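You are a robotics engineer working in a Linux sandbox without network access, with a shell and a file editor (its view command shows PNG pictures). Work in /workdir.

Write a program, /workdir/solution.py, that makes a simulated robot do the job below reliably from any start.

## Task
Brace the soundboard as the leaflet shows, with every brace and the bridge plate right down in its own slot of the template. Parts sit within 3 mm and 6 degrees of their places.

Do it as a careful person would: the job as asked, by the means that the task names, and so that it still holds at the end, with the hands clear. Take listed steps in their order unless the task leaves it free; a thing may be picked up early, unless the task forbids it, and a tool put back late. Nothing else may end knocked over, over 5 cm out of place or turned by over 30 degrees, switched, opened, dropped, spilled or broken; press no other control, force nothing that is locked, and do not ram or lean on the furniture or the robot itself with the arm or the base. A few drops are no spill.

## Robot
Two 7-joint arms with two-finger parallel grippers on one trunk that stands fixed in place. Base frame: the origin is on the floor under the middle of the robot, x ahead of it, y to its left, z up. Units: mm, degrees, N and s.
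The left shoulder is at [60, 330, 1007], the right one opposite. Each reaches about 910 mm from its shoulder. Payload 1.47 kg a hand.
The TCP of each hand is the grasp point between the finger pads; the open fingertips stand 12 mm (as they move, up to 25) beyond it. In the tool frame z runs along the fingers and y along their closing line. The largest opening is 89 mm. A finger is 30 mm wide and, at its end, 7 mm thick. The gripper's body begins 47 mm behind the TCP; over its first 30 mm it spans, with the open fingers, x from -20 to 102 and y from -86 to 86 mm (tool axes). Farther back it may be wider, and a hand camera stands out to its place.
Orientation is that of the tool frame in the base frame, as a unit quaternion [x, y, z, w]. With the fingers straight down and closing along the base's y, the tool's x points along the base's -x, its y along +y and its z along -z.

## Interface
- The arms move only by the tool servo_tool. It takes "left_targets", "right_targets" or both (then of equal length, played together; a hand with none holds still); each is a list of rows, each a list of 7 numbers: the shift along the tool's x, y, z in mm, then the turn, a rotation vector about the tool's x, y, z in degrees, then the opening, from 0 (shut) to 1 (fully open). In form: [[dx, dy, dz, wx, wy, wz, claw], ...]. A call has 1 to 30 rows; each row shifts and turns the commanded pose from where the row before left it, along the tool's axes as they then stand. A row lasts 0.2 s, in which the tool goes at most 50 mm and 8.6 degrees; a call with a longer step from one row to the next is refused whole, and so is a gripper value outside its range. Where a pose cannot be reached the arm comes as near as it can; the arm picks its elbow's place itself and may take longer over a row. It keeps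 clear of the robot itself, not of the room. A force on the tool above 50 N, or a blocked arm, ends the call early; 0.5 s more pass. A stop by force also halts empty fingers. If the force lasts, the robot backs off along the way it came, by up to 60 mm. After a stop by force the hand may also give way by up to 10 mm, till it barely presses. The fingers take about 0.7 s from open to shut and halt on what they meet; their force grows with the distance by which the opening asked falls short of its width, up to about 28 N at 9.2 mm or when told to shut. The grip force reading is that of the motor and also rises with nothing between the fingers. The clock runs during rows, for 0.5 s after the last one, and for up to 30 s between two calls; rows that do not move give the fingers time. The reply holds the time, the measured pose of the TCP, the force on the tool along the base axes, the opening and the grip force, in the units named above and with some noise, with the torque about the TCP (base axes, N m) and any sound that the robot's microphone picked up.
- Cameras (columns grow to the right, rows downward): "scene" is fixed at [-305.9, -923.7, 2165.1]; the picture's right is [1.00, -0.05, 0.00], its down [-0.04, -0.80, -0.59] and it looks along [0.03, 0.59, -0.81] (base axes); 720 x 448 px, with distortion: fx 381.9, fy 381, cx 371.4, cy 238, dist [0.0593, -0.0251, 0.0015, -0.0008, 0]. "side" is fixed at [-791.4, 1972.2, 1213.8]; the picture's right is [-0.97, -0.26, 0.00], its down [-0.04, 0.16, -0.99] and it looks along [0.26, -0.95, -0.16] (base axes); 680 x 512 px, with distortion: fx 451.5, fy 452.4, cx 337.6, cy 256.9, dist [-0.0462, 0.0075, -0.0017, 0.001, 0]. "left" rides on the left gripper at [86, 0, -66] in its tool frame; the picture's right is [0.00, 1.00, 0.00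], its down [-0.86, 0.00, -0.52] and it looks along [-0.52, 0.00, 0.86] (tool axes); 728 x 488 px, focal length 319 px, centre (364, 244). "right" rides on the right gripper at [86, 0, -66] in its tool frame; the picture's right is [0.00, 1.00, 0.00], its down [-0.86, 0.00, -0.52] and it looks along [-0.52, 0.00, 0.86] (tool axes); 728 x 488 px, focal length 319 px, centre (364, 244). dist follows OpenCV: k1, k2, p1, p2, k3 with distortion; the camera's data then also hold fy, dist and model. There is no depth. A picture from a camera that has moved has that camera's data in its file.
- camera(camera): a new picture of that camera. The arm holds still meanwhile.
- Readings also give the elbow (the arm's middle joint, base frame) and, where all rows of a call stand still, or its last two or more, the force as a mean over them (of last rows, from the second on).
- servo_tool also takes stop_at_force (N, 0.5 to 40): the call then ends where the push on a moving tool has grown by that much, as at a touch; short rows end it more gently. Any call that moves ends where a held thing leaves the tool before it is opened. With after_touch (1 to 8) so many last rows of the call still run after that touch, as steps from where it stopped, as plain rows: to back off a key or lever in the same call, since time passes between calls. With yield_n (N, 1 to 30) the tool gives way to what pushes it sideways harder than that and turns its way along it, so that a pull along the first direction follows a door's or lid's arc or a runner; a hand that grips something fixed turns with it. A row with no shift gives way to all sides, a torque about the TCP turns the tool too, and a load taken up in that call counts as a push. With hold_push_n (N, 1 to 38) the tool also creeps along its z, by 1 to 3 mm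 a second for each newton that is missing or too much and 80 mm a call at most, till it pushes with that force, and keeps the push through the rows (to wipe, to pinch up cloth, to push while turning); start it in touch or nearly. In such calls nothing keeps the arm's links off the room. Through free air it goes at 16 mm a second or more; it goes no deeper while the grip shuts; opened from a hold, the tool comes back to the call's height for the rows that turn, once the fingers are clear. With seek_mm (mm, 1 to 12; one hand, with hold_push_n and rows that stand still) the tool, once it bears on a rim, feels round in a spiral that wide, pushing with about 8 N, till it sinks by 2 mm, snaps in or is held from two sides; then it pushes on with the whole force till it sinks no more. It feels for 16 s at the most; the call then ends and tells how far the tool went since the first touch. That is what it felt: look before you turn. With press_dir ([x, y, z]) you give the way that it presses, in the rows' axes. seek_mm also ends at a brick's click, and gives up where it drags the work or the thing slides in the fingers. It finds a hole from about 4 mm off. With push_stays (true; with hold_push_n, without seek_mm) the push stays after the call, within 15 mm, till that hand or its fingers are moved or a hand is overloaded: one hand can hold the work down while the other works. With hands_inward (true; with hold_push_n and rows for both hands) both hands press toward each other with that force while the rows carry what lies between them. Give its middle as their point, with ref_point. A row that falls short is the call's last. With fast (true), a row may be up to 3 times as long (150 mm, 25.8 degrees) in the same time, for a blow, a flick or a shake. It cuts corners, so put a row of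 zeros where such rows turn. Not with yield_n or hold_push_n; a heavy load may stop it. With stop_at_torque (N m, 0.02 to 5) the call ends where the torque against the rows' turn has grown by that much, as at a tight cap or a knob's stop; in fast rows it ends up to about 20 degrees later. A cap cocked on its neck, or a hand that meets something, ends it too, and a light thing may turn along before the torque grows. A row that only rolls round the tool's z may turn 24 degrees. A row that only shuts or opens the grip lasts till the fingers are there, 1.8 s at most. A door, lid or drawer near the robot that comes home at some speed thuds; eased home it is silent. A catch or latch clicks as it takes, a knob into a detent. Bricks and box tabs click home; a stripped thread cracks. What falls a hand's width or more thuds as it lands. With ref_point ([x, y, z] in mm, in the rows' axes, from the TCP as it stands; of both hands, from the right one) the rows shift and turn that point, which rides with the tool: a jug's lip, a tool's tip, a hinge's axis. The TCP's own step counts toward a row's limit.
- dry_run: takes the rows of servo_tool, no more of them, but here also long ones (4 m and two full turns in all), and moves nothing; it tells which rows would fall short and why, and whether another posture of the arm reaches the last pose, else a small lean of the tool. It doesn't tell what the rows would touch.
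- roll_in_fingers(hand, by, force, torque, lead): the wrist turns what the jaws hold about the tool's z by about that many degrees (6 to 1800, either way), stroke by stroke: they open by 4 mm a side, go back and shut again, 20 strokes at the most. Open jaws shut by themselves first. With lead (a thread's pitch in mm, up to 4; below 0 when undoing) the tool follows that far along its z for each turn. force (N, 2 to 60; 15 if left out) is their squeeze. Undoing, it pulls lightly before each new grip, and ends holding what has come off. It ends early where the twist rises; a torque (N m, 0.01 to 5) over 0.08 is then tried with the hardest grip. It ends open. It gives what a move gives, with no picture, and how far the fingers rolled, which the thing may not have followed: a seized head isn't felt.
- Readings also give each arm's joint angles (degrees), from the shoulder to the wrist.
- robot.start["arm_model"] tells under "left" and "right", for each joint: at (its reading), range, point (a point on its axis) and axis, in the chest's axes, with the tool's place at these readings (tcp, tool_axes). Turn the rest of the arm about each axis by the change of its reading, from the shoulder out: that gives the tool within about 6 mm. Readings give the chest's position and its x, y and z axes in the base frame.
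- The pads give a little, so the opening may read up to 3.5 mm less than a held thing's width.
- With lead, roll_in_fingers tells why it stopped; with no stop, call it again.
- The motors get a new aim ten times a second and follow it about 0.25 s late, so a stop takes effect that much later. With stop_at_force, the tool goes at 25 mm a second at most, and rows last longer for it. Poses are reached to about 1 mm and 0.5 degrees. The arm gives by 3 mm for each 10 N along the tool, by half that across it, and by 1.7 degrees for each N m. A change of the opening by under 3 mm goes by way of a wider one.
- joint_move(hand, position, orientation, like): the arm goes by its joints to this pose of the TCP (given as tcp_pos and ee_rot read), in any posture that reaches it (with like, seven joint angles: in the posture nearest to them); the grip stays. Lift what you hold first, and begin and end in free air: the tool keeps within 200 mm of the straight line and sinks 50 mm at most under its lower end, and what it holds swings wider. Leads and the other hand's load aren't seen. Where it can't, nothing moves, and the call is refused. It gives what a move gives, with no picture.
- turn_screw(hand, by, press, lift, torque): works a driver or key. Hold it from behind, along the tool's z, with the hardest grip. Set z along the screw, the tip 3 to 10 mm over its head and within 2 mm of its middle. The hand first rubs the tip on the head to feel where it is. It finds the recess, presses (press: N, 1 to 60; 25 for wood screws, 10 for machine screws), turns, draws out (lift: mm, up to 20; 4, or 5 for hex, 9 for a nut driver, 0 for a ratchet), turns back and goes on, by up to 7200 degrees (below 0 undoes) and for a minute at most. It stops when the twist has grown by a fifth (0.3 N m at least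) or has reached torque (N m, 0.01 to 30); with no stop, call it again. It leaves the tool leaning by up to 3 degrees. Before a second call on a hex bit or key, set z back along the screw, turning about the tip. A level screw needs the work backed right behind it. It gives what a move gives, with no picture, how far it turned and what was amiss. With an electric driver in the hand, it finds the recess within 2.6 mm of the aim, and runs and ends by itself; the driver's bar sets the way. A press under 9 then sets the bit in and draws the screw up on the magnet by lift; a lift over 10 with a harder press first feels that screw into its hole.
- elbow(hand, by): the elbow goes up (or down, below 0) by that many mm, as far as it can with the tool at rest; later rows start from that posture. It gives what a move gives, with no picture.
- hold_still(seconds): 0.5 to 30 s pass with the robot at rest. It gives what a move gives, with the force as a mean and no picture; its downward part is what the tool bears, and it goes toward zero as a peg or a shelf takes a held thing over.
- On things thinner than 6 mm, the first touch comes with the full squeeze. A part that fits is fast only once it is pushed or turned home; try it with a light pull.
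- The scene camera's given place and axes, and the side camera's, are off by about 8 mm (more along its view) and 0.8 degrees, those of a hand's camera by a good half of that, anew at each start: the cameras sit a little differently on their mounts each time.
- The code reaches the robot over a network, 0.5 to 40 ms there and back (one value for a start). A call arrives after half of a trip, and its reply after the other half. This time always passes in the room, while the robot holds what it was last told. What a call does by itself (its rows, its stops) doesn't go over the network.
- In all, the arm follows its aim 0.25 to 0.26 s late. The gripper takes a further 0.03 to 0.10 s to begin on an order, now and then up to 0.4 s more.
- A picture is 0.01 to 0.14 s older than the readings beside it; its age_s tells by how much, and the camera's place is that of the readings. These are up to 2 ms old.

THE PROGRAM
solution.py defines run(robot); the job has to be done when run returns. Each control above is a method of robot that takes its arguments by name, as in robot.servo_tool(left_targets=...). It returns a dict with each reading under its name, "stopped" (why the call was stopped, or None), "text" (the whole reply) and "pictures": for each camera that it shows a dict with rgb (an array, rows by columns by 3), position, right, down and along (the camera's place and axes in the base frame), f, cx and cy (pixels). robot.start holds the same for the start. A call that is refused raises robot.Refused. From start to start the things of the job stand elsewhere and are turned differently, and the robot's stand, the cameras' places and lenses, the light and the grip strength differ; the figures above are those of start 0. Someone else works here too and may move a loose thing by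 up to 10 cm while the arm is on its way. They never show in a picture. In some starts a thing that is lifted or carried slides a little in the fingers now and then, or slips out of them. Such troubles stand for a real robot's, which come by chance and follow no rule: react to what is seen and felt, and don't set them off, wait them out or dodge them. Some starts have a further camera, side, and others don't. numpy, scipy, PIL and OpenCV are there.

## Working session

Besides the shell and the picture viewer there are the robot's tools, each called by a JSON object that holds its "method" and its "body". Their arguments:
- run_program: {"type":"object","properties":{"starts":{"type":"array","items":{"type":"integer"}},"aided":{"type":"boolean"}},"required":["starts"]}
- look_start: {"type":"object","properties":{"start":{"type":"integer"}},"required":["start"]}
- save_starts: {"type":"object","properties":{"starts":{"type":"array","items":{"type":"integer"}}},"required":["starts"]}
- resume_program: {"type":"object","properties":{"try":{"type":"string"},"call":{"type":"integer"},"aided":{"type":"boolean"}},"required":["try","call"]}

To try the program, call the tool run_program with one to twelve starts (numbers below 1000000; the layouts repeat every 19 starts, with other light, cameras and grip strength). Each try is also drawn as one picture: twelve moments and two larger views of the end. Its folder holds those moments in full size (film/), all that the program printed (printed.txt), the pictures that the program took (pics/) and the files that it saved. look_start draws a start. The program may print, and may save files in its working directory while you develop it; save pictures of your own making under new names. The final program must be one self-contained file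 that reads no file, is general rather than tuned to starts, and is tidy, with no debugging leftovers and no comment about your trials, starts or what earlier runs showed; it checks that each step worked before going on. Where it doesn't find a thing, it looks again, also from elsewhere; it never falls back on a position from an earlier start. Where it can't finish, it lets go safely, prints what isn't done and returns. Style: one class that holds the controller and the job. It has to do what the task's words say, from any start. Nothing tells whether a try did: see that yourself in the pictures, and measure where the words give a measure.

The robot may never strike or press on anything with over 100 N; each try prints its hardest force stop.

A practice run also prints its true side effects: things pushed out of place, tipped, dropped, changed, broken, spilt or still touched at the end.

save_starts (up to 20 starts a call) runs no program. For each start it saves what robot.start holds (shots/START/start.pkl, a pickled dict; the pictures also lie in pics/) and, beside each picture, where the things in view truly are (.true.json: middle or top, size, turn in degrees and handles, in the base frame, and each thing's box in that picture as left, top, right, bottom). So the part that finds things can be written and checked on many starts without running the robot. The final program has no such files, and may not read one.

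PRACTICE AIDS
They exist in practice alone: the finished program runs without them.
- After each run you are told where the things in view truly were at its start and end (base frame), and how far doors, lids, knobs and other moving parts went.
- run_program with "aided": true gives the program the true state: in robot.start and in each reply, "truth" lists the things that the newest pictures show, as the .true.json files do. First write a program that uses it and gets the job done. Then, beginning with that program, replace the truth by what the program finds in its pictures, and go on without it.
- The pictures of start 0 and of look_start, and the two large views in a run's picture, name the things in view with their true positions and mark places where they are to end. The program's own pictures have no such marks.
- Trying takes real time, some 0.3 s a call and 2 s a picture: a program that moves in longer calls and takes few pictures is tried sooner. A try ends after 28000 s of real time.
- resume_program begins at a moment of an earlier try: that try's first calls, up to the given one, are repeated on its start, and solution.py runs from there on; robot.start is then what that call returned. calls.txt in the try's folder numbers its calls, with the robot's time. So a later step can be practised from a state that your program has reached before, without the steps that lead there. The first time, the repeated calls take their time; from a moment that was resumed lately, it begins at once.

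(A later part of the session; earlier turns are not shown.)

```bash
cd /workdir && sed -n 330,760p core.py
```

```text
def fit_edges(cues, guess, views, freedom, reaches=(3, 1.5, 1)):
    """Moves a model till its edges lie on those of the pictures.

    freedom says how far each of the pose's six components may be off. Gives the pose, the share
    of the best cue's points in view that the pictures bear out, and the number of such points.
    """
    freedom = np.asarray(freedom, float)
    free, change = freedom > 0, np.zeros(6)

    def traces(model, signal, reach):
        placed = guess @ twist(change)
        for view in views:
            to_camera = inv(view.camera) @ placed
            edges = model(inv(to_camera)[:3, 3], placed[2, :3])
            result = trace(view, getattr(view, signal), to_camera, edges, reach)
            if result:
                yield result

    def residuals(values, seen, softness):
        change[free] = values
        placed = guess @ twist(change)
        errors = [((project(t.view, apply(inv(t.view.camera) @ placed, t.points)) - t.pixels)
                   * t.normal).sum(1)[t.found] / softness for t in seen]
        return np.concatenate(errors + [values / freedom[free]])

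    def verdict(model, signal):
        bleed = 0.7 * (signal == "purple")
        return [good for t in traces(model, signal, 1.5 + bleed)
                for good in t.found & (np.abs(t.offset) < 0.6 + bleed + 0.35 * t.scale)]

    for reach in reaches:
        arguments = ([t for cue in cues for t in traces(*cue, reach)], 0.25 + 0.15 * reach)
        change[free] = least_squares(residuals, change[free], args=arguments, loss="soft_l1", max_nfev=12).x
    verdicts = [verdict(*cue) for cue in cues]
    return Record(pose=guess @ twist(change), support=max(sum(v) / max(len(v), 1) for v in verdicts),
                  count=int(max(map(sum, verdicts))))


def opened(mask, size):
    return cv2.morphologyEx(mask.astype(np.uint8), cv2.MORPH_OPEN, np.ones((size, size)))


def blobs(mask, places):
    """The places of each patch of a mask; patches a notch's width apart count as one."""
    count, labels = cv2.connectedComponents(cv2.dilate(mask, np.ones((15, 15))))
    return [places[(labels == label) & (mask > 0)] for label in range(1, count)]


def bars(points):
    """Splits points of a plan into straight bars and yields each one's pose, length and width."""
    turns = np.radians(np.arange(0, 180))
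    while len(points) > 120:
        across = points @ np.array([-np.sin(turns), np.cos(turns)])
        low = across.min(0)
        counts = [np.convolve(np.bincount(column.astype(int), minlength=9), np.ones(9), "valid")
                  for column in (across - low).T]
        best = int(np.argmax([c.max() for c in counts]))
        member = np.abs(across[:, best] - low[best] - counts[best].argmax() - 4.5) < 6
        for _ in range(3):
            centre = points[member].mean(0)
            axes = np.linalg.svd(points[member] - centre, full_matrices=False)[2]
            u, v = ((points - centre) @ axes.T).T
            inside = np.sort(u[np.abs(v) < 4])
            run, bridged = (max(np.split(inside, np.flatnonzero(np.diff(inside) > gap) + 1), key=len)
                            for gap in (3, NOTCH_WIDTH + 5))
            if abs(np.ptp(bridged) - SIZES[BRIDGING][0]) < 10:
                run = bridged
            member = (np.abs(v) < 11) & (u >= run[0] - 2) & (u <= run[-1] + 2)
        length = run[-1] - run[0] + 1
        yield centre + axes[0] * (run[0] + run[-1]) / 2, bearing(axes[0]), length, member.sum() / length
        points = points[~member]


def best_matches(plan, kind, count):
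    """The places where a plan, with 2 mm to the pixel, looks most like a part: score, column, row and yaw."""
    yaws = np.arange(0, 360, 6) if kind == PLATE else np.arange(0, 180, 2)
    scores = []
    for yaw in yaws:
        pattern = np.zeros((SIZES[kind][0] // 4 * 2 + 31,) * 2, np.float32)
        for shift, margin, value in ((0, 13, -0.3), (-14, 2, -1), (14, 2, -1), (0, 5, 0), (0, 0, 1)):
            draw_outline(pattern, kind, pose(yaw=yaw) @ pose((shift, 0, 0)), margin, value)
        scores.append(cv2.filter2D(plan, -1, pattern / pattern.clip(0).sum(), borderType=cv2.BORDER_CONSTANT))
    score, turn = np.max(scores, 0), np.argmax(scores, 0)
    for _ in range(count):
        _, best, _, (u, v) = cv2.minMaxLoc(score)
        if best > 0.15:
            dbg("match", best, u, v, yaws[turn[v, u]])  # dbg
            yield best, u, v, yaws[turn[v, u]]
        cv2.circle(score, (u, v), 6 + SIZES[kind][0] // 12, 0, -1)


class Bracer:
    """Finds the template and the parts with the hand cameras and sets each part into its slot."""

    def __init__(self, robot):
        self.robot = robot
        self.readings = dict(robot.start)
        self.opening = {hand: FULL_OPENING for hand in HANDS}
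        self.mount = {hand: CAMERA_MOUNT.copy() for hand in HANDS}
        self.gains = {hand: np.ones(3, np.float32) for hand in HANDS}
        self.shoulder = {hand: np.add(robot.start["chest position"], robot.start["arm_model"][hand]["point"][0])
                         for hand in HANDS}
        self.template = {hand: np.eye(4) for hand in HANDS}
        self.aim = {hand: self.measured(hand) for hand in HANDS}
        self.parked = set()
        self.loose = []
        self.placed = []
        self.failed = []

    # ---- Moving ----

    def measured(self, hand):
        """The tool's pose in the base frame."""
        matrix = np.eye(4)
        matrix[:3, :3] = Rotation.from_quat(self.readings[hand + "_ee_rot"]).as_matrix()
        matrix[:3, 3] = self.readings[hand + "_tcp_pos"]
        return matrix

    def tool(self, hand):
        return inv(self.template[hand]) @ self.measured(hand)

    def azimuth(self, hand, target):
        return bearing(target[:3, 3] - self.shoulder[hand])

    def outward(self, hand, spot):
        return bearing(spot - apply(inv(self.template[hand]), self.shoulder[hand]))

    def strain(self, hand, tool):
        """How far the arm stretches and the wrist rolls for a pose of the tool."""
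        target = self.template[hand] @ tool
        wrist = target[:3, 3] - WRIST_TO_TCP * target[:3, 2] - self.shoulder[hand]
        axial = wrist @ target[:3, 2]
        stretch = np.hypot(axial, np.sqrt(wrist @ wrist - axial ** 2) - WRIST_OFFSET)
        return stretch, abs(wrap(heading_of(target) - self.azimuth(hand, target)))

    def rows(self, hand, targets, step, turn, level):
        """Rows that take the tool through the targets without passing the wrist's end stop.

        With level, the tool swings about the vertical, as a held part needs; else about its own axis.
        """
        here = self.aim[hand]
        facing = self.azimuth(hand, here) + HANDS[hand] * self.readings[hand + "_joint angles"][6]
        heading = facing + wrap(heading_of(here) - facing)
        rows = []
        for target in targets:
            start, target = here, self.template[hand] @ target
            azimuth = self.azimuth(hand, target)
            swing = wrap(heading_of(target) - heading)
            if abs(heading + swing - azimuth) > 190:
                swing -= 360 * np.sign(heading + swing - azimuth)
            lean = untwist(inv(start) @ pose(yaw=-swing) @ target if level else target @ pose(yaw=swing) @ inv(start))[3:]
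            shift = target[:3, 3] - start[:3, 3]
            count = int(np.ceil(max(norm(shift) / step, (abs(swing) + norm(lean)) / turn, 1)))
            for share in np.arange(1, count + 1) / count:
                leaning = twist(np.r_[0, 0, 0, share * lean])
                there = pose(yaw=share * swing) @ start @ leaning if level else leaning @ start @ pose(yaw=-share * swing)
                there[:3, 3] = start[:3, 3] + share * shift
                rows.append([*map(float, untwist(inv(here) @ there)), self.opening[hand] / FULL_OPENING])
                here = there
            heading += swing
        return rows

    def servo(self, hand, rows, **options):
        """Plays rows and keeps track of the commanded pose; tells whether they ran to their end."""
        for first in range(0, len(rows), 30):
            batch = rows[first:first + 30]
            self.readings.update(self.robot.servo_tool(**{hand + "_targets": batch}, **options))
            path = list(itertools.accumulate([twist(row[:6]) for row in batch], np.matmul, initial=self.aim[hand]))
            actual, stopped = self.measured(hand), self.readings["stopped"]
            if stopped:
                row = re.search(r"row (\d+).*on the row's line", stopped)
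                path.append(actual)
                if row:
                    start, step = path[int(row[1]) - 1], np.array(batch[int(row[1]) - 1][:6])
                    share = untwist(inv(start) @ actual)[:3] @ step[:3] / max(step[:3] @ step[:3], 0.01)
                    path[-1] = start @ twist(np.r_[share * step[:3], np.clip(share, 0, 1) * step[3:]])
            error = untwist(inv(path[-1]) @ actual)
            astray = "out of reach" in self.readings["text"] or norm(error[:3]) > 7 or norm(error[3:]) > 3
            if astray: dbg("ASTRAY", error, [l for l in self.readings["text"].split("\n") if "reach" in l], self.readings[hand + "_joint angles"])  # dbg
            self.aim[hand] = actual if astray else path[-1] @ twist(error * (0 if stopped else 0.35))
            if stopped or astray:
                return False
        return True

    def move(self, hand, *targets, opening=None, step=40.0, turn=8.0, **options):
        """Takes the tool through the targets; tells whether it got to the last one."""
        if opening is not None:
            self.opening[hand] = opening
        self.parked.discard(hand)
        through = self.servo(hand, self.rows(hand, targets, step, turn, self.opening[hand] == 0), **options)
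        error = untwist(inv(targets[-1]) @ self.tool(hand))  # dbg
        dbg("move", hand, P(self.tool(hand)), "err", error, "F", self.readings[hand + "_force"], "w", self.readings[hand + "_gripper_width"], "q7", self.readings[hand + "_joint angles"][6], "t", self.readings["time_s"], (self.readings["stopped"] or "")[:60])  # dbg
        return through

    def settle_arm(self, hand, target):
        """Takes the tool up and, by the joints, over a pose, into a posture with the elbow up."""
        if self.tool(hand)[2, 3] < SWING_HEIGHT - 5:
            self.move(hand, at_least(self.tool(hand), SWING_HEIGHT), step=25)
        goal = self.template[hand] @ at_least(target, SWING_HEIGHT)
        azimuth = self.azimuth(hand, goal)
        like = [-HANDS[hand] * azimuth, 25, -10, 90, 5, 65, HANDS[hand] * wrap(heading_of(goal) - azimuth)]
        try:
            self.readings.update(self.robot.joint_move(
                hand=hand, position=goal[:3, 3].tolist(), like=[float(angle) for angle in like],
                orientation=Rotation.from_matrix(goal[:3, :3]).as_quat().tolist()))
        except self.robot.Refused:
            dbg("REFUSED", traceback.format_exc()[-200:])  # dbg
            return
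        dbg("joint move", hand, untwist(inv(goal) @ self.measured(hand)), self.readings[hand + "_joint angles"], self.readings["time_s"], self.readings["stopped"])  # dbg
        self.aim[hand] = self.measured(hand)

    def set_fingers(self, hand, opening):
        self.opening[hand] = opening
        self.readings.update(self.robot.servo_tool(**{hand + "_targets": [[0, 0, 0, 0, 0, 0, opening / FULL_OPENING]] * 2}))

    def reachable(self, hand, *targets):
        """Tells whether the arm, from its present posture, can carry a part through the targets."""
        text = self.robot.dry_run(**{hand + "_targets": self.rows(hand, targets, 60, 25, True)[:30]})["text"]
        if "fall short" in text: dbg("dry", text)  # dbg
        return "fall short" not in text

    def park(self, hand):
        """Takes an arm up and aside, out of the other one's way."""
        if hand not in self.parked:
            aside = tool_pose(self.shoulder[hand] + (430, 280 * HANDS[hand], 10), 0)
            self.travel(hand, inv(self.template[hand]) @ aside)
            self.parked.add(hand)

    def use(self, hand):
        for other in HANDS:
            if other != hand:
                self.park(other)

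    def travel(self, hand, target, opening=FULL_OPENING):
        """Takes the empty hand to a pose, clear above everything that lies on the bench."""
        for attempt in range(2):
            joints = np.abs(self.readings[hand + "_joint angles"])
            if attempt or joints[2] > 50 or joints[4] > 110:
                self.settle_arm(hand, target)
            stops = [at_least(end, 75) for end in (self.tool(hand), target) if end[2, 3] < 70]
            if self.move(hand, *stops, target, opening=opening):
                return True
        return False

    # ---- Seeing ----

    def view_of(self, hand, picture):
        """Prepares a picture of a hand camera: its pose, what the gripper hides, and its signals."""
        rgb = (cv2.GaussianBlur(picture["rgb"].astype(np.float32), (0, 0), 0.6) + 1) * self.gains[hand]
        red, green, blue = cv2.split(rgb)
        white = np.percentile(rgb.max(2), 97)
        ratio = red / blue
        mat = (ratio < 0.78) & (blue > 0.3 * white)
        bench = np.median(ratio[mat]) if mat.sum() > 3000 else 0.6
        view = Record(hand=hand, rgb=rgb, f=picture["f"], centre=np.array([picture["cx"], picture["cy"]], float),
                      measured=self.measured(hand), camera=self.tool(hand) @ self.mount[hand],
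                      pale=rgb.min(2) / white, warm=(red - bench * blue) / white * 1.5,
                      wood=ratio / bench - 1, tone=cv2.GaussianBlur(blue / green, (0, 0), 0.8),
                      purple=cv2.GaussianBlur(np.log(red * blue / green ** 2), (0, 0), 0.8))
        clear = np.zeros(red.shape, np.uint8)
        clear[5:450, 5:-5] = 1
        gap = self.readings[hand + "_gripper_width"]
        tip, half = fingertip(gap), gap / 2
        for side in (-1, 1):
            for sections in ([(half, tip), (half + 8, tip), (half + 15, tip - 18), (half + 16, tip - 45), (half, tip - 45)],
                             [(half + 22, tip - 38), (half - 1, tip - 38), (8, -50), (62, -50)]):
                corners = [(x, side * y, z) for y, z in sections for x in (-16, 16)]
                pixels = project(view, apply(inv(self.mount[hand]), corners))
                cv2.fillConvexPoly(clear, cv2.convexHull(pixels.astype(np.int32)), 0)
        view.clear = cv2.erode(clear, np.ones((9, 9))).astype(np.float32)
        return view

    def picture(self, hand):
        self.readings.update(self.robot.hold_still(seconds=0.5))
        self.readings.update(self.robot.camera(camera=hand))
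        return dbg_picture(self.view_of(hand, self.readings["pictures"][hand]))  # dbg
        return self.view_of(hand, self.readings["pictures"][hand])

    def viewpoint(self, hand, spot, heading, distance, tilt=0, aside=0):
        """A tool pose that shows the spot in the clear part of the picture, leaning as far as reach demands."""
        tool = tool_pose((0, 0, 0), heading, tilt)
        tool[:3, 3] = spot - tool[:3, :3] @ apply(self.mount[hand], (aside, -0.22 * distance, distance))
        outward = self.outward(hand, spot)
        for lean in range(0, 55, 5):
            leaning = pose(spot, outward, -lean) @ inv(pose(spot, outward)) @ tool
            lowest = apply(leaning, [(x, y, 25) for x in (-15, 15) for y in (-50, 50)])[:, 2].min()
            leaning = raised(leaning, max(0, 40 - lowest))
            if self.strain(hand, leaning)[0] < MAX_STRETCH - 10:
                break
        return leaning

    def look(self, hand, spot, heading, distance, tilt=0, aside=0):
        self.use(hand)
        self.travel(hand, self.viewpoint(hand, np.asarray(spot, float), heading, distance, tilt, aside))
        return self.picture(hand)

    def match_template(self, view):
        """The best match of the slot pattern in a picture, as a score and a pose in the base frame."""
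        xs, ys = np.arange(100, 1150, 2.0), np.arange(-700, 700, 2.0)
        to_camera = inv(view.measured @ self.mount[view.hand])
        best = (0, None)
        for height in self.shoulder[view.hand][2] - np.arange(200, 320, 15):
            local = apply(to_camera, grid(xs, ys, height))
            plan = sample(view.pale, project(view, local), 0.4)
            plan -= cv2.GaussianBlur(plan, (0, 0), 5)
            for yaw in range(-21, 22, 3):
                pattern = np.zeros((241, 201), np.float32)
                for kind, x, y, turn in SLOTS:
                    draw_outline(pattern, kind, pose(yaw=yaw) @ pose((x, y, 0), turn), 0, 1)
                pattern -= cv2.GaussianBlur(pattern, (0, 0), 5)
                _, score, _, (u, v) = cv2.minMaxLoc(cv2.matchTemplate(plan, pattern, cv2.TM_CCORR_NORMED))
                if score > best[0]:
                    best = (score, pose((xs[u + 100], ys[v + 120], height), yaw))
        return best

    def find_template(self):
        """Finds the template in the first pictures, or else from other places."""
        def views():
            for hand in HANDS:
                yield self.view_of(hand, self.robot.start["pictures"][hand])
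            for hand, across in itertools.product(HANDS, (250, 450)):
                self.use(hand)
                self.move(hand, tool_pose(self.shoulder[hand] + (400, -across * HANDS[hand], 40), 0, 45))
                yield self.picture(hand)

        for view in views():
            score, guess = self.match_template(view)
            if guess is not None:
                fit = fit_edges([(slot_edges, "pale")], guess, [view], (15, 15, 15, 1, 1, 3), (8, 4, 2, 1.5))
                dbg("template", view.hand, score, P(guess), P(fit.pose), fit.support, fit.count)  # dbg
                if fit.support > 0.6 and fit.count > 200:
                    self.template = {hand: pose(fit.pose[:3, 3], bearing(fit.pose[:2, 0])) for hand in HANDS}
                    return
        raise RuntimeError("the template was not found")

    def calibrate(self, hand):
        """Works out how a camera sits on its hand, its colour balance, and where the template lies for that arm."""
        side, first, shots = HANDS[hand], self.template[hand], []

        def residuals(values):
            mount, template = CAMERA_MOUNT @ twist(values[:6]), first @ twist(values[6:])
            errors = [(project(view, apply(inv(view.measured @ mount) @ template, points)) - pixels).ravel()
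                      for view, points, pixels in shots]
            return np.concatenate(errors + [values / (6, 6, 6, 0.6, 0.6, 0.6, 15, 15, 15, 0.1, 0.1, 2)])

        for x, y, heading, distance, tilt in ((-20, 20, -90 * side, 290, 0), (-30, 50 * side, -90 * side, 170, -12),
                                              (-20, 30 * side, 0, 220, 30), (-50, 50 * side, 0, 170, 0),
                                              (-30, 50 * side, 90 * side, 170, 0), (-20, 20, 90 * side, 250, 25)):
            view = self.look(hand, (x, y, 0), heading, distance, tilt)
            fit = fit_edges([(slot_edges, "pale")], np.eye(4), [view], (10, 10, 10, 1, 1, 1), (16, 8, 4, 2, 1))
            dbg("calib view", view.n, untwist(fit.pose), fit.support, fit.count)  # dbg
            if fit.support > 0.6 and fit.count > 120:
                to_camera = inv(view.camera) @ fit.pose
                points = trace(view, view.pale, to_camera, slot_edges(inv(to_camera)[:3, 3], None), 1).points[::8]
                shots.append((view, points, project(view, apply(to_camera, points))))
                result = least_squares(residuals, np.zeros(12), loss="soft_l1")
                self.mount[hand], self.template[hand] = CAMERA_MOUNT @ twist(result.x[:6]), first @ twist(result.x[6:])
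                dbg("calib", hand, result.x, "rms", np.sqrt(np.mean(result.fun[:-12] ** 2)), P(self.template[hand]))  # dbg
        if len(shots) < 4:
            raise RuntimeError(f"the {hand} camera could not be calibrated")
        self.gains[hand] = np.float32(TEMPLATE_BROWN / np.median([self.template_colour(shot[0]) for shot in shots], 0))
        dbg("gains", hand, self.gains[hand])  # dbg

    @staticmethod
    def template_colour(view):
        """The template's colour in a picture, relative to its green."""
        places = grid(np.arange(-110, 110, 4), np.arange(-200, 220, 4), TEMPLATE)
        pixels = project(view, apply(inv(view.camera), places))
        colours = sample(view.rgb, pixels)[sample(view.clear, pixels) > 0.99]
        return np.median(colours / colours[:, 1:2], 0)

    @staticmethod
    def plan_map(views, signal, xs, ys, heights):
        """What each view shows at each place of a plan, at each of the heights; masked where it is hidden."""
        layers = []
        for view, height in itertools.product(views, heights):
            local = apply(inv(view.camera), grid(xs, ys, height))
            pixels = project(view, local)
            hidden = (sample(view.clear, pixels) < 0.99) | (local[..., 2] < 25)
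            layers.append(np.ma.array(sample(getattr(view, signal), pixels), mask=hidden))
        return np.ma.stack(layers)

    @staticmethod
    def refine(kind, at, views, reach=3):
        """Fits a loose part to pictures, keeping its height and its slope."""
        vertical = np.abs(at[2, :3]) > 0.7
        return fit_edges(cues_for(kind, at), at, views, np.r_[reach * ~vertical, 3 * vertical], (reach, reach / 2, 1.5, 1))

    @staticmethod
    def read_notch(at, views, kinds):
        """Tells the two long braces and their ends apart by where the side face is broken; gives kind and pose."""
        scores = {}
        for kind, end in itertools.product(kinds, (1, -1)):
            contrasts, heights = [], (11, 13, 15) if kind == NOTCHED else (1, 3, 5)
            for view in views:
                to_camera = inv(view.camera) @ at
                eye = inv(to_camera)[:3, 3]
                if abs(eye[1]) < 0.2 * eye[2]:
                    continue
                points = [[(end * NOTCH_AT + u + k, np.sign(eye[1]) * 4.5, h) for h in heights for k in (-2, 0, 2)]
                          for u in (-12, 0, 12)]
                pixels = project(view, apply(to_camera, points))
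                if sample(view.clear, pixels).min() > 0.99:
                    before, middle, after = sample(view.rgb, pixels)
                    contrasts.append(min(norm(middle - other, axis=1).mean() for other in (before, after)))
            scores[kind, end] = np.mean(contrasts) if contrasts else 0
        dbg("notch", scores)  # dbg
        kind, end = max(scores, key=scores.get)
        return kind, at @ pose(yaw=0 if end > 0 else 180)

    def list_loose(self, kind, seen, views=()):
        self.loose.append(Record(kind=kind, pose=squared(kind, seen), seen=seen, views=list(views)))

    def survey(self, hand):
        """Looks over the bench on a hand's side of the board and lists the parts there."""
        side = HANDS[hand]
        edge = BOARD_Y[side > 0]
        views = [self.look(hand, (10, edge + side * out, BENCH), heading * side, 320)
                 for out, heading in ((70, 90), (230, 90), (260, -90), (90, -90))]
        self.loose = [part for part in self.loose if side * (part.pose[1, 3] - edge) < 0]
        xs, ys = np.arange(BOARD_X[0] - 80.0, 380), edge + side * np.arange(3.0, 480)
        places = grid(xs, ys, 0)[..., :2]
        level = self.plan_map(views, "wood", xs, ys, (BENCH + 1, BENCH + 7.5))
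        mat = np.zeros(places.shape[:2], np.uint8)
        cv2.fillConvexPoly(mat, cv2.convexHull(cv2.findNonZero(opened((level.min(0) < 0.2).filled(False), 25))), 1)
        wood = (level.min(0) > 0.45).filled(False) & (cv2.erode(mat, np.ones((7, 7))) > 0)
        plate = ((self.plan_map(views, "purple", xs, ys, (REST + 3,)).mean(0) > PLATE_PURPLE)
                 & (self.plan_map(views, "wood", xs, ys, (REST + 3,)).min(0) > 0.45)).filled(False)
        dbg_image("survey", np.dstack([wood * 255, plate * 255, mat * 80]))  # dbg
```

```bash
cd /workdir && sed -n 760,1312p core.py
```

```text
        dbg_image("survey", np.dstack([wood * 255, plate * 255, mat * 80]))  # dbg
        for points in blobs(opened(plate, 9) & mat, places):
            if 2200 < len(points) < 4800:
                centre = points.mean(0)
                yaw = bearing(np.linalg.svd(points - centre, full_matrices=False)[2][0])
                guesses = [pose((*centre, REST), yaw + turn) @ pose((0, -2.5, 0)) for turn in (0, 180)]
                fit = max((self.refine(PLATE, guess, views, 6) for guess in guesses), key=lambda f: f.support)
                dbg("plate", len(points), P(fit.pose), fit.support, fit.count)  # dbg
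                if fit.support > 0.45:
                    self.list_loose(PLATE, fit.pose, views)
        wood &= cv2.dilate(opened(wood, 23), np.ones((7, 7))) == 0
        for points in blobs(opened(wood, 3), places):
            for centre, yaw, length, width in bars(points):
                kind = min((k for k in SIZES if k != PLATE), key=lambda k: abs(SIZES[k][0] - length))
                if abs(SIZES[kind][0] - length) > 12:
                    dbg("bar?", centre, yaw, length, width)  # dbg
                    continue
                fit = self.refine(kind, pose((*centre, BENCH), yaw), views, 4)
                if kind in X_BRACES:
                    kind, fit.pose = self.read_notch(fit.pose, views, X_BRACES)
                dbg("bar", kind, centre, yaw, length, width, P(fit.pose), fit.support, fit.count)  # dbg
                if fit.support > 0.65:
                    self.list_loose(kind, fit.pose, views)

    def views_around(self, spot, distance):
        """Four pictures of a spot from four sides."""
        hand = "left" if apply(self.template["left"], spot)[1] > 0 else "right"
        return [self.look(hand, spot, heading, distance, aside=side * 0.3 * distance)
                for heading, side in ((90, 1), (90, -1), (-90, 1), (-90, -1))]

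    def matter(self, kind, views, xs, ys, heights):
        """For each height and place of a plan, whether all views show a part's colour there and no known part."""
        for view in views:
            tones = self.plan_map([view], "tone", np.arange(*BOARD_X, 8), np.arange(*BOARD_Y, 8), [0]).compressed()
            ground = np.median(tones) if len(tones) > 200 else 0
            own = view.purple > PLATE_PURPLE if kind == PLATE else (view.pale > 0.52) & (view.tone > ground + 0.045)
            view.match = (own & (view.wood > 0.45)).astype(np.float32)
        layers = []
        for height in heights:
            places, votes = grid(xs, ys, height), self.plan_map(views, "match", xs, ys, [height])
            free = ~on_board(places) | (height > (BOARD if kind == PLATE else TEMPLATE))
            free &= (places[..., 0] < LEAFLET_X) | (np.abs(places[..., 1]) > LEAFLET_HALF_WIDTH)
            for part in self.loose + self.placed:
                free &= distance_to(part, places) > 3
            layers.append(votes.min(0).filled(0) * np.clip((votes.count(0) - 1) / 2, 0, 1) * free)
        return np.float32(layers)

    def candidates(self, kind, views, top):
        """Fits a part, in each way that it may lie, with its upper side near a pose; yields merits and poses."""
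        length, width, height = SIZES[kind][:3]
        for roll, (up, reach) in itertools.product((0,) if kind == PLATE else range(0, 360, 45), FIT_STARTS):
            half = np.abs(pose(roll=roll)[2, 1:3]) @ (width, height) / 2
            guess = raised(top, up - half) @ pose(roll=roll) @ pose((0, 0, -height / 2))
            fit = fit_edges(cues_for(kind, guess), guess, views, (5, 5, 5, 8, 4, 4), (reach, 3, 1.5, 1))
            axis = apply(fit.pose, [(length * share, 0, height / 2) for share in (0, -0.3, 0.3)])
            lowest = axis[0, 2] - np.abs(fit.pose[2, 1:3]) @ (width, height) / 2
            taken = any(np.median(distance_to(part, axis)) < 1.5 for part in self.loose + self.placed)
            if lowest > (BOARD if on_board(axis[0]) else BENCH) - 3 and not taken:
                askew = abs(np.sin(np.radians(2 * roll_of(fit.pose))))
                yield fit.support ** 2 * fit.count / length * (1 - 0.15 * askew), fit.pose

    def locate(self, kind, views, spot):
        """The pose around a spot that the pictures' colours and edges bear out best for a part, or None."""
        length = SIZES[kind][0]
        xs, ys = (middle + np.arange(-150 - length / 2, 150 + length / 2, 2) for middle in spot[:2])
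        heights = np.arange(BENCH + 3, 44, 2.5)
        matter = self.matter(kind, views, xs, ys, heights)
        dbg_image("search", matter.max(0) * 255)  # dbg
        layer, row, column = np.nonzero(matter > 0.3)
        points = np.c_[xs[column], ys[row], heights[layer]]
        best, found = 0.7, None
        for score, u, v, yaw in best_matches(cv2.GaussianBlur(matter.max(0), (0, 0), 1), kind, 8):
            along, across, height = apply(inv(pose((xs[u], ys[v], 0), yaw)), points).T
            member = (np.abs(along) < 0.45 * length) & (np.abs(across) < SIZES[kind][1] / 2 + 4)
            if member.sum() < 20 or best > 1.2:
                continue
            slope, middle = np.polyfit(along[member], height[member], 1)
            top = pose((xs[u], ys[v], middle), yaw, -np.degrees(np.arctan(slope)))
            for merit, at in self.candidates(kind, views, top):
                dbg("   guess", score * merit, P(at))  # dbg
                if score * merit > best:
                    best, found = score * merit, at
        dbg("quality", best)  # dbg
        return found

    def search(self, kind, spot):
        """Looks for a part that lies in any way near a spot, and lists it; tells whether it was found."""
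        views = self.views_around(np.array([spot[0], spot[1], -5]), 230 + SIZES[kind][0] / 4)
        found, at = kind, self.locate(kind, views, spot)
        dbg_truth(self, views[0].hand, None, kind)  # dbg
        if at is None:
            dbg("NOT FOUND", kind, spot)  # dbg
            return False
        if kind in X_BRACES:
            unknown = set(X_BRACES) - {part.kind for part in self.loose + self.placed} | {kind}
            found, at = self.read_notch(at, views, unknown)
        dbg("FOUND", found, P(at), "centre", apply(at, (0, 0, SIZES[kind][2] / 2)), [v.n for v in views])  # dbg
        self.list_loose(found, at, views)
        return found == kind

    def search_everywhere(self, kind):
        for hand in HANDS:
            self.survey(hand)
        spots = itertools.product((0, -330, 350, -170, 170, -470, 490), (-80, 80))
        if not (any(part.kind == kind for part in self.loose) or any(self.search(kind, (x, y)) for y, x in spots)):
            raise RuntimeError(f"no {kind} was found")

    @staticmethod
    def seated(kind, slot, views):
        """Tells whether the pictures show a part right down in its slot."""
        flat = kind == PLATE
        fit = fit_edges(cues_for(kind, slot), slot, views, (2, 2, 2, 0, 2, 2))
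        ends = apply(inv(slot) @ fit.pose, [(SIZES[kind][0] * share, 0, 0) for share in (-0.5, 0.5)])
        dbg("seated?", kind, [v.n for v in views], untwist(inv(slot) @ fit.pose), "ends", ends[:, 2], fit.support, fit.count)  # dbg
        return (fit.support > (0.65 if flat else 0.8) and fit.count > 30 and abs(ends[:, 0].mean()) < 4
                and np.abs(ends[:, 1]).max() < 2 and -3.5 < ends[:, 2].min() and ends[:, 2].max() < (4.2 if flat else 1.8))

    # ---- Planning ----

    @staticmethod
    def grips(kind, quarters, offsets):
        """The ways to hold a part: the tool's pose in its frame, the width and depth of the hold, and a cost.

        On a brace that stands upright, the fingertips stay just clear of the template once it is seated.
        """
        frame, across, tall = underside(kind, quarters)
        for heading, offset, tilt in itertools.product((0, 180), offsets, (0, 6, 12, 18, 24, 30, 35, -6, -12, -18)):
            if kind == BRIDGING and quarters == 0 and abs(offset - NOTCH_AT) < 30:
                continue
            lowest = -PLATE_OVERREACH - 0.1 * abs(tilt) if kind == PLATE else 1 if quarters % 2 else TEMPLATE + 1.5
            tool = frame @ pose((offset, 0, 0), heading) @ tips_at(lowest, tilt, across)
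            cost = abs(tilt) * (0.4 if tall > 14 else 1) + abs(offset) * (0.3 if kind == BRIDGING else 0.12)
            yield tool, across, tall - lowest, cost

    def room(self, points, skip):
        """How far points are from the other parts and from the steps of the board."""
        others = [distance_to(part, points) for part in self.loose + self.placed if part is not skip]
        return np.min(others + [distance_to_steps(points)], 0)

    def crowding(self, tool, opening, skip):
        """A cost for how near the fingers come to other things."""
        tip, half = fingertip(opening), opening / 2
        points = apply(tool, [(x, side * (half + y), tip - z) for x in (-15, -7, 0, 7, 15) for side in (-1, 1)
                              for y, z in ((0, 0), (FINGER_THICKNESS, 0), (FINGER_THICKNESS, 8), (14, 17))])
        room = self.room(points, skip).min()
        return 12 * max(0, 3 - room) + 60 * (room < 0.5)

    def effort(self, hand, tool):
        """A cost for working at a pose; infinite where the arm can't."""
        stretches, rolls = zip(*(self.strain(hand, raised(tool, up)) for up in (0, 60)))
        if max(stretches) > MAX_STRETCH:
            return np.inf
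        failures = sum(other == hand and norm(untwist(inv(tool) @ at)) < 15 for other, at in self.failed)
        return (max(0, max(stretches) - 612) * 0.5 + max(0, MIN_STRETCH - min(stretches)) * 0.3
                + max(0, rolls[0] - 140) * 0.5 + max(0, rolls[0] - 165) * 2 + 30 * failures)

    def transfers(self, part, quarters, goals, hands=tuple(HANDS), offsets=None):
        """The ways for one hand to take a part to one of the goals, the cheapest first."""
        if offsets is None:
            limit = 0 if part.kind == PLATE else min(100, SIZES[part.kind][0] / 2 - 14)
            offsets = np.linspace(-limit, limit, 2 * int(limit // 9) + 1)
        jobs = []
        for (grip, width, depth, cost), hand in itertools.product(self.grips(part.kind, quarters, offsets), hands):
            taking = self.effort(hand, part.pose @ grip)
            for goal in goals if taking < np.inf else ():
                swing = abs(wrap(heading_of(goal @ grip) - heading_of(part.pose @ grip)))
                total = cost + taking + self.effort(hand, goal @ grip) + 0.01 * swing
                if total < np.inf:
                    jobs.append(Record(part=part, hand=hand, grip=grip, width=width, depth=depth, goal=goal, cost=total))
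        jobs = sorted(jobs, key=lambda job: job.cost)[:120]
        for job in jobs:
            lifts = job.depth - SIZES[PLATE][2] + np.array([0, TEMPLATE]) if part.kind == PLATE else (0, 0)
            for at, lift, gap in zip((part.pose, job.goal), lifts, (GRASP_GAP, RELEASE_GAP)):
                job.cost += self.crowding(raised(at @ job.grip, lift), job.width + gap, part)
        return sorted(jobs, key=lambda job: job.cost)

    def handovers(self, part, goals):
        """The ways for one hand to pick up a toppled brace and for the other to take it over a quarter turn on."""
        length, quarters = SIZES[part.kind][0], quarter_turns(part.pose)
        up = 1 if quarters < 3 else -1
        middle = apply(inv(self.template["left"]), (self.shoulder["left"] + self.shoulder["right"]) / 2) + (460, 0, 0)
        place = (min(middle[0], LEAFLET_X - 10 - length / 2), middle[1], HANDOVER_HEIGHT)
        offsets = np.arange(21, min(length / 2, 70), 12)
        for (giver, taker), yaw, end in itertools.product(itertools.permutations(HANDS), (0, -25, 25), (1, -1)):
            yaw += 0 if up == HANDS[giver] else 180
            held = Record(kind=part.kind, pose=pose(place, yaw, roll=90 * quarters - 45 * up))
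            firsts = self.transfers(part, quarters, [held.pose], [giver], end * offsets)
            seconds = self.transfers(held, (quarters - up) % 4, goals, [taker], -end * offsets) if firsts else []
            for first, second in itertools.product(firsts[:8], seconds[:8]):
                axis = [(0, 0, 15), (0, 0, -30)]
                if np.min(end * (apply(first.grip, axis) - apply(second.grip, axis))[:, 0]) > 41:
                    yield first, second

    @staticmethod
    def relay_spots(kind, quarters=0):
        """Flat, free places to lay a part down on its way: the board's margin, or the still empty template."""
        spots = [((-175, -100, BOARD), 90)]
        if kind in X_BRACES:
            spots = [((-40, y, TEMPLATE), 0) for y in (-192, 215)]
        elif SIZES[kind][0] < 100:
            spots += [((-168, -35, BOARD), 90), ((-162, -35, BOARD), 55), ((-162, -35, BOARD), 125)]
        return [pose(at, yaw + turn) @ inv(underside(kind, quarters)[0]) for at, yaw in spots for turn in (0, 180)]

    def plans(self, part, goals):
        """The sequences of jobs that take a part toward the goals; one that is upside down first goes on its side."""
        quarters = quarter_turns(part.pose)
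        if quarters == 2:
            goals = self.relay_spots(part.kind, 1)
        return list(self.handovers(part, goals)) if quarters else [(job,) for job in self.transfers(part, 0, goals)[:1]]

    def choose(self, kind, slot):
        """The jobs that next bring a part of this kind to the slot, or to a relay spot on the way there.

        A bridging brace that lies across the notched one's slot is first laid aside.
        """
        goals = [slot] if kind in (*X_BRACES, PLATE) else [slot, slot @ pose(yaw=180)]
        parts = [part for part in self.loose if part.kind == kind]
        parts = [part for part in parts if on_board(part.pose[:3, 3])] or parts
        covers = [part for part in self.loose if part.kind == BRIDGING and distance_to(part, (0, 0, 12)) < 12]
        if kind == NOTCHED and covers:
            parts, goals = covers, self.relay_spots(BRIDGING)
        options = [(sum(job.cost for job in jobs), jobs) for part in parts for jobs in self.plans(part, goals)]
        if min((cost for cost, _ in options), default=np.inf) > 45:
            for spot in self.relay_spots(kind):
                onward = self.transfers(Record(kind=kind, pose=spot), 0, goals)
                options += [(sum(job.cost for job in jobs) + onward[0].cost + 35, jobs)
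                            for part in parts if onward for jobs in self.plans(part, [spot])]
        for job in min(options, key=lambda option: option[0], default=(0, ()))[1]: dbg("plan", kind, job.hand, "cost", job.cost, "from", P(job.part.pose), "to", P(job.goal), "grip", P(job.grip))  # dbg
        return min(options, key=lambda option: option[0], default=(0, None))[1]

    def awkwardness(self, part):
        """A cost for picking a part up where it lies."""
        jobs = self.transfers(part, quarter_turns(part.pose), [part.pose])
        return jobs[0].cost if jobs else 300

    def touches(self, part):
        """The ways to put the shut fingertips on a part's top."""
< truncated lines 238-278 >
...eached: where it lay, or else on a relay spot."""
        if not in_air(job.part.pose):
            return job.part.pose
        spots = self.relay_spots(job.part.kind, quarter_turns(job.goal))
        return min(spots, key=lambda spot: self.effort(job.hand, spot @ job.grip))

    # ---- Handling ----

    def holds(self, job):
        return -4 < self.readings[job.hand + "_gripper_width"] - job.width < 1.5

    def grasp(self, job, approach, opening):
        """Brings the open fingers over the part and shuts them; tells whether they hold it."""
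        hand, target = job.hand, job.part.pose @ job.grip
        self.move(hand, approach, opening=opening, step=8)
        down = False
        for force in (5, 12):
            if not down:
                self.move(hand, target, step=3, stop_at_force=force)
                down = norm(self.tool(hand)[:3, 3] - target[:3, 3]) < job.depth - 1.5
        if down:
            self.set_fingers(hand, 0)
            x, _, z, _, pitch, _ = untwist(inv(target) @ self.tool(hand))
            dbg("gripped", self.readings[hand + "_gripper_width"], self.readings[hand + "_grasp_force"], self.readings[hand + "_force"], "rel", untwist(inv(target) @ self.tool(hand)))  # dbg
            if self.holds(job):
                job.grip = job.grip @ twist((x, 0, z, 0, pitch, 0))
                return True
            self.set_fingers(hand, opening)
        dbg("GRASP FAILED", untwist(inv(target) @ self.tool(hand)), self.readings[hand + "_gripper_width"], self.readings["text"][-300:])  # dbg
        self.move(hand, approach, step=8)
        return False

    def take(self, job):
        """Checks that the way is in reach and that the part still lies where it was seen, then grips it."""
        hand, part = job.hand, job.part
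        self.use(hand)
        hover = raised(part.pose @ job.grip, 60)
        way = [part.pose @ job.grip, *self.route(job), job.goal @ job.grip]
        if not (self.travel(hand, hover) and self.reachable(hand, *way)):
            self.settle_arm(hand, hover)
            if not (self.move(hand, hover) and self.reachable(hand, *way)):
                return False
        view = self.picture(hand)
        fresh = self.refine(part.kind, part.seen, [view])
        dbg("fresh", view.n, untwist(inv(part.seen) @ fresh.pose), fresh.support, fresh.count)  # dbg
        if fresh.support < 0.55 or fresh.count < 12:
            dbg("NOT THERE")  # dbg
            return False
        part.pose = squared(part.kind, self.refine(part.kind, fresh.pose, [view] + part.views).pose)
        return self.grasp(job, raised(part.pose @ job.grip, 24), job.width + GRASP_GAP)

    def carry(self, job):
        """Lifts the part and brings it over its goal, or else over a refuge; tells whether it is still held."""
        hand, way = job.hand, self.route(job)
        self.move(hand, way[0], step=12)
        if self.holds(job) and not self.move(hand, *way[1:], step=22, turn=6) and self.holds(job):
            self.failed.append((hand, job.part.pose @ job.grip))
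            self.settle_arm(hand, way[-1])
            if not self.move(hand, way[-1], step=22, turn=6) and self.holds(job):
                job.goal = self.refuge(job)
                over = at_least(raised(job.goal, 20), CARRY_HEIGHT) @ job.grip
                if not self.move(hand, way[1], over, step=22, turn=6) and self.holds(job):
                    raise RuntimeError(f"the {hand} arm is stuck")
        return self.holds(job)

    def hand_over(self, first, second):
        """Has the other hand take the part out of the one that holds it."""
        second.part.pose = self.tool(first.hand) @ inv(first.grip)
        target, opening = second.part.pose @ second.grip, second.width + 18
        self.travel(second.hand, target @ pose((0, 0, -80)), opening)
        if not (self.holds(first) and self.grasp(second, target @ pose((0, 0, -25)), opening)):
            self.move(second.hand, target @ pose((0, 0, -80)))
            self.park(second.hand)
            return False
        self.set_fingers(first.hand, first.width + 12)
        self.move(first.hand, self.tool(first.hand) @ pose((0, 0, -70)), step=15)
        self.park(first.hand)
        return True

    def press(self, job, offset, entry):
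        """Lowers the part at an offset from its goal till it bears; gives the height at which it stays."""
        hand, target = job.hand, job.goal @ pose((*offset, 0)) @ job.grip
        height = self.tool(hand)[2, 3] - target[2, 3]
        lift = min(entry, height + 2)
        self.move(hand, raised(self.tool(hand), lift - height), raised(target, lift), raised(target, -3),
                  step=1.2, stop_at_force=8)
        dbg("touch", offset, self.tool(hand)[2, 3] - target[2, 3], untwist(inv(job.goal) @ self.tool(hand) @ inv(job.grip)), self.readings[hand + "_force"], self.readings[hand + "_ft_torque"])  # dbg
        return self.tool(hand)[2, 3] - target[2, 3]

    def set_down(self, job, in_slot):
        """Lowers the part, feels for the way into its slot if it stays high, rubs it home and lets go."""
        hand, kind = job.hand, job.part.kind
        target, feel = job.goal @ job.grip, in_slot and kind != PLATE
        entry = min(22 if kind in (BRIDGING, PLATE) else 11, self.tool(hand)[2, 3] - target[2, 3])
        for stage in np.linspace(self.tool(hand)[2, 3] - target[2, 3], entry, 4)[1:]:
            self.move(hand, raised(target, stage), step=6, stop_at_force=8)
        best = np.zeros(2)
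        lowest = height = self.press(job, best, entry)
        shifts = iter(probes(kind, height) if feel else ())
        while height > 1 and self.holds(job) and (shift := next(shifts, None)):
            height = self.press(job, best + shift, entry)
            if height < lowest - 1.2:
                best, lowest, shifts = best + shift, height, iter(probes(kind, height))
        if height > lowest + 0.5:
            height = self.press(job, best, entry)
        if feel and -0.2 < height < 3:
            self.move(hand, *[job.goal @ pose((best[0] + shift, best[1], height - 2)) @ job.grip
                              for shift in (0, 1.5, -1.5, 0)], step=0.8)
            dbg("wiggle", untwist(inv(job.goal) @ self.tool(hand) @ inv(job.grip)), self.readings[hand + "_force"])  # dbg
        self.set_fingers(hand, job.width + RELEASE_GAP)
        self.move(hand, raised(self.tool(hand), 30), step=8)

    def touch_down(self, hand, touch, depth, force):
        """Lowers the shut fingertips onto a part, by at most the depth beyond where they should meet it."""
        self.use(hand)
        self.travel(hand, raised(touch, 45), 0)
        self.move(hand, raised(touch, 6), step=8, stop_at_force=15)
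        self.move(hand, raised(touch, -depth), step=1.2, stop_at_force=force)

    def rub_home(self, job, start):
        """Pushes the plate along and down into its slot with the shut fingers; tells whether it is down."""
        hand = job.hand
        touch = raised(job.grip, job.depth) @ pose((0, 0, fingertip(job.width) - fingertip(0)))
        self.touch_down(hand, start @ touch, 1.5, 10)
        shifts = ((0, 0), (1.5, 0), (0, 1.5), (-1.5, 0), (0, -1.5), (0, 0))
        self.move(hand, *[job.goal @ pose((*shift, -1.5)) @ touch for shift in shifts], step=1.2, turn=1)
        height = self.tool(hand)[2, 3] - (job.goal @ touch)[2, 3]
        dbg("rub", height, self.readings[hand + "_force"], self.readings[hand + "_gripper_width"])  # dbg
        self.move(hand, raised(self.tool(hand), 30), step=8)
        return height < 1.5

    def drag_clear(self, part, needed):
        """Drags a part that is hard to get at to a better place nearby; gives that place, or None if it stays."""
        others = [(hand, at) for hand, at in self.failed if distance_to(part, at[:3, 3]) > 30]
        bearable = np.inf if needed else self.awkwardness(part) + 30 * (len(self.failed) - len(others)) - 45
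        touch = min(self.touches(part), key=lambda way: way.cost)
        if bearable < 0 or touch.cost == np.inf:
            return None
        slide = min(self.slides(part, touch), key=lambda way: way.cost, default=None)
        if slide is None or slide.cost > bearable:
            dbg("NO DRAG", bearable, slide and slide.cost)  # dbg
            return None
        dbg("DRAG", part.kind, touch.hand, "bearable", bearable, "touch", touch.cost, "slide", slide.cost, P(part.pose), "to", P(slide.motion @ part.pose))  # dbg
        self.failed = others
        self.touch_down(touch.hand, touch.tool, 10, 4)
        pressed = raised(self.tool(touch.hand), -3)
        self.move(touch.hand, pressed, slide.motion @ pressed, step=4, turn=3, stop_at_force=20)
        self.move(touch.hand, raised(self.tool(touch.hand), 30), step=8)
        return (slide.motion @ part.pose)[:3, 3]

    def inspect(self, hand, kind, slot):
        """Looks from two sides whether a part is right down in its slot; one that only lies there is listed loose."""
        along = bearing(slot[:2, 0])
        heading = min((along, along + 180), key=lambda h: abs(wrap(h - heading_of(self.tool(hand)))))
        distance = 130 + 0.3 * SIZES[kind][0]
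        views = [self.look(hand, slot[:3, 3], heading, distance, aside=side * 0.3 * distance) for side in (-1, 1)]
        dbg_truth(self, hand, slot[:3, 3])  # dbg
        if self.seated(kind, slot, views):
            return "seated"
        guess = raised(slot, 3)
        fit = fit_edges(cues_for(kind, guess), guess, views, (3, 3, 3, 0, 2, 3), (5, 3, 1.5, 1))
        dbg("near?", untwist(inv(slot) @ fit.pose), fit.support, fit.count)  # dbg
        if fit.support < (0.7 if kind == PLATE else 0.9) or fit.count < 30 or fit.pose[2, 3] < -2:
            return "missing"
        self.list_loose(kind, fit.pose, views)
        return "loose"

    def let_go(self, hand):
        """Sets down whatever the hand holds, right where it is."""
        if self.opening[hand] == 0 and self.readings[hand + "_gripper_width"] > 3:
            here = self.tool(hand)
            self.move(hand, raised(here, BENCH + 25 - here[2, 3]), step=3, stop_at_force=5)
            self.set_fingers(hand, self.readings[hand + "_gripper_width"] + 10)
            self.move(hand, raised(self.tool(hand), 40), step=8)

    # ---- The job ----

    def attempt(self, jobs, slot):
        """Carries out a plan. Gives the job with which it ended, and the pose in which it left the part."""
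        job = jobs[0]
        gap = untwist(inv(slot) @ job.part.pose)
        if job.part.kind == PLATE and norm(gap[:2]) < 8 and gap[2] < 7 and norm(gap[3:]) < 10:
            job.goal = slot
            return job, slot if self.rub_home(job, job.part.pose) else None
        if not self.take(job):
            self.failed.append((job.hand, job.part.pose @ job.grip))
            return job, None
        held = self.carry(job)
        if held and len(jobs) > 1 and job.goal is not job.part.pose:
            if self.hand_over(*jobs):
                job = jobs[1]
            else:
                self.failed.append((jobs[1].hand, jobs[1].part.pose @ jobs[1].grip))
                job.part.pose, job.goal = job.goal, job.part.pose
            held = self.carry(job)
        if not held:
            dbg("LOST", (self.tool(job.hand) @ inv(job.grip))[:3, 3])  # dbg
            return job, None
        in_slot = norm(job.goal[:3, 3] - slot[:3, 3]) < 1
        self.set_down(job, in_slot)
        if in_slot and job.part.kind == PLATE and not self.rub_home(job, slot):
            return job, None
        return job, job.goal

    def fill(self, kind, slot):
        """Brings a part a step nearer to its slot, and seeks it anew if it isn't where it should be then."""
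        jobs = self.choose(kind, slot)
        part = jobs[0].part if jobs else next((part for part in self.loose if part.kind == kind), None)
        self.loose = [other for other in self.loose if other is not part]
        elsewhere = part is not None and part.kind == kind and norm((part.pose - slot)[:2, 3]) > 8
        spot = self.drag_clear(part, not jobs) if elsewhere else None
        if jobs and spot is None:
            job, left_at = self.attempt(jobs, slot)
            kind, spot = part.kind, (self.tool(job.hand) @ inv(job.grip))[:3, 3]
            if left_at is not None and norm((left_at - slot)[:3, 3]) > 1:
                self.list_loose(kind, left_at)
                return
            state = "missing" if left_at is None else self.inspect(job.hand, kind, slot)
            if state == "seated":
                self.placed.append(Record(kind=kind, pose=slot, hand=job.hand))
            if state != "missing":
                return
        if spot is None or not self.search(kind, spot):
            self.search_everywhere(kind)

    def review(self):
        """Looks over the whole board and strikes off the parts that are not down in their slots.

        While there are loose parts, one of them may hide a short placed part; that one then stays listed.
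        """
        views = self.views_around(np.array([0.0, 15, 0]), 270)
        for part in [part for part in self.placed if not self.seated(part.kind, part.pose, views)]:
            state = self.inspect(part.hand, part.kind, part.pose)
            if state != "seated":
                self.placed = [other for other in self.placed if other is not part]
            lost = state == "missing" and not self.search(part.kind, part.pose[:3, 3])
            if lost and self.loose and part.kind not in X_BRACES:
                self.placed.append(part)

    def open_slots(self):
        return [index for index, (_, x, y, _) in enumerate(SLOTS)
                if not any(np.allclose(part.pose[:2, 3], (x, y)) for part in self.placed)]

    def fill_slots(self):
        """Works on the first open slot till a look over the whole board shows none."""
        tries = collections.Counter()
        while self.open_slots():
            index = self.open_slots()[0]
            kind, x, y, yaw = SLOTS[index]
            tries[index] += 1
            if tries[index] > MAX_TRIES:
                raise RuntimeError(f"the {kind} could not be set")
            dbg("=====", kind)  # dbg
            self.fill(kind, pose((x, y, 0), yaw))
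            if not self.open_slots() or (index in self.open_slots() and tries[index] % 3 == 0):
                self.review()

    def run(self):
        try:
            self.find_template()
            for hand in ("right", "left"):
                self.calibrate(hand)
                self.survey(hand)
            self.fill_slots()
        except (RuntimeError, self.robot.Refused) as trouble:
            print("Stopped:", trouble)
            for hand in HANDS:
                self.let_go(hand)
        for hand in HANDS:
            self.park(hand)
        missing = [SLOTS[index][0] for index in self.open_slots()]
        print("Not set: " + ", ".join(missing) if missing else "All the parts are down in their slots.")


def run(robot):
    Bracer(robot).run()
```

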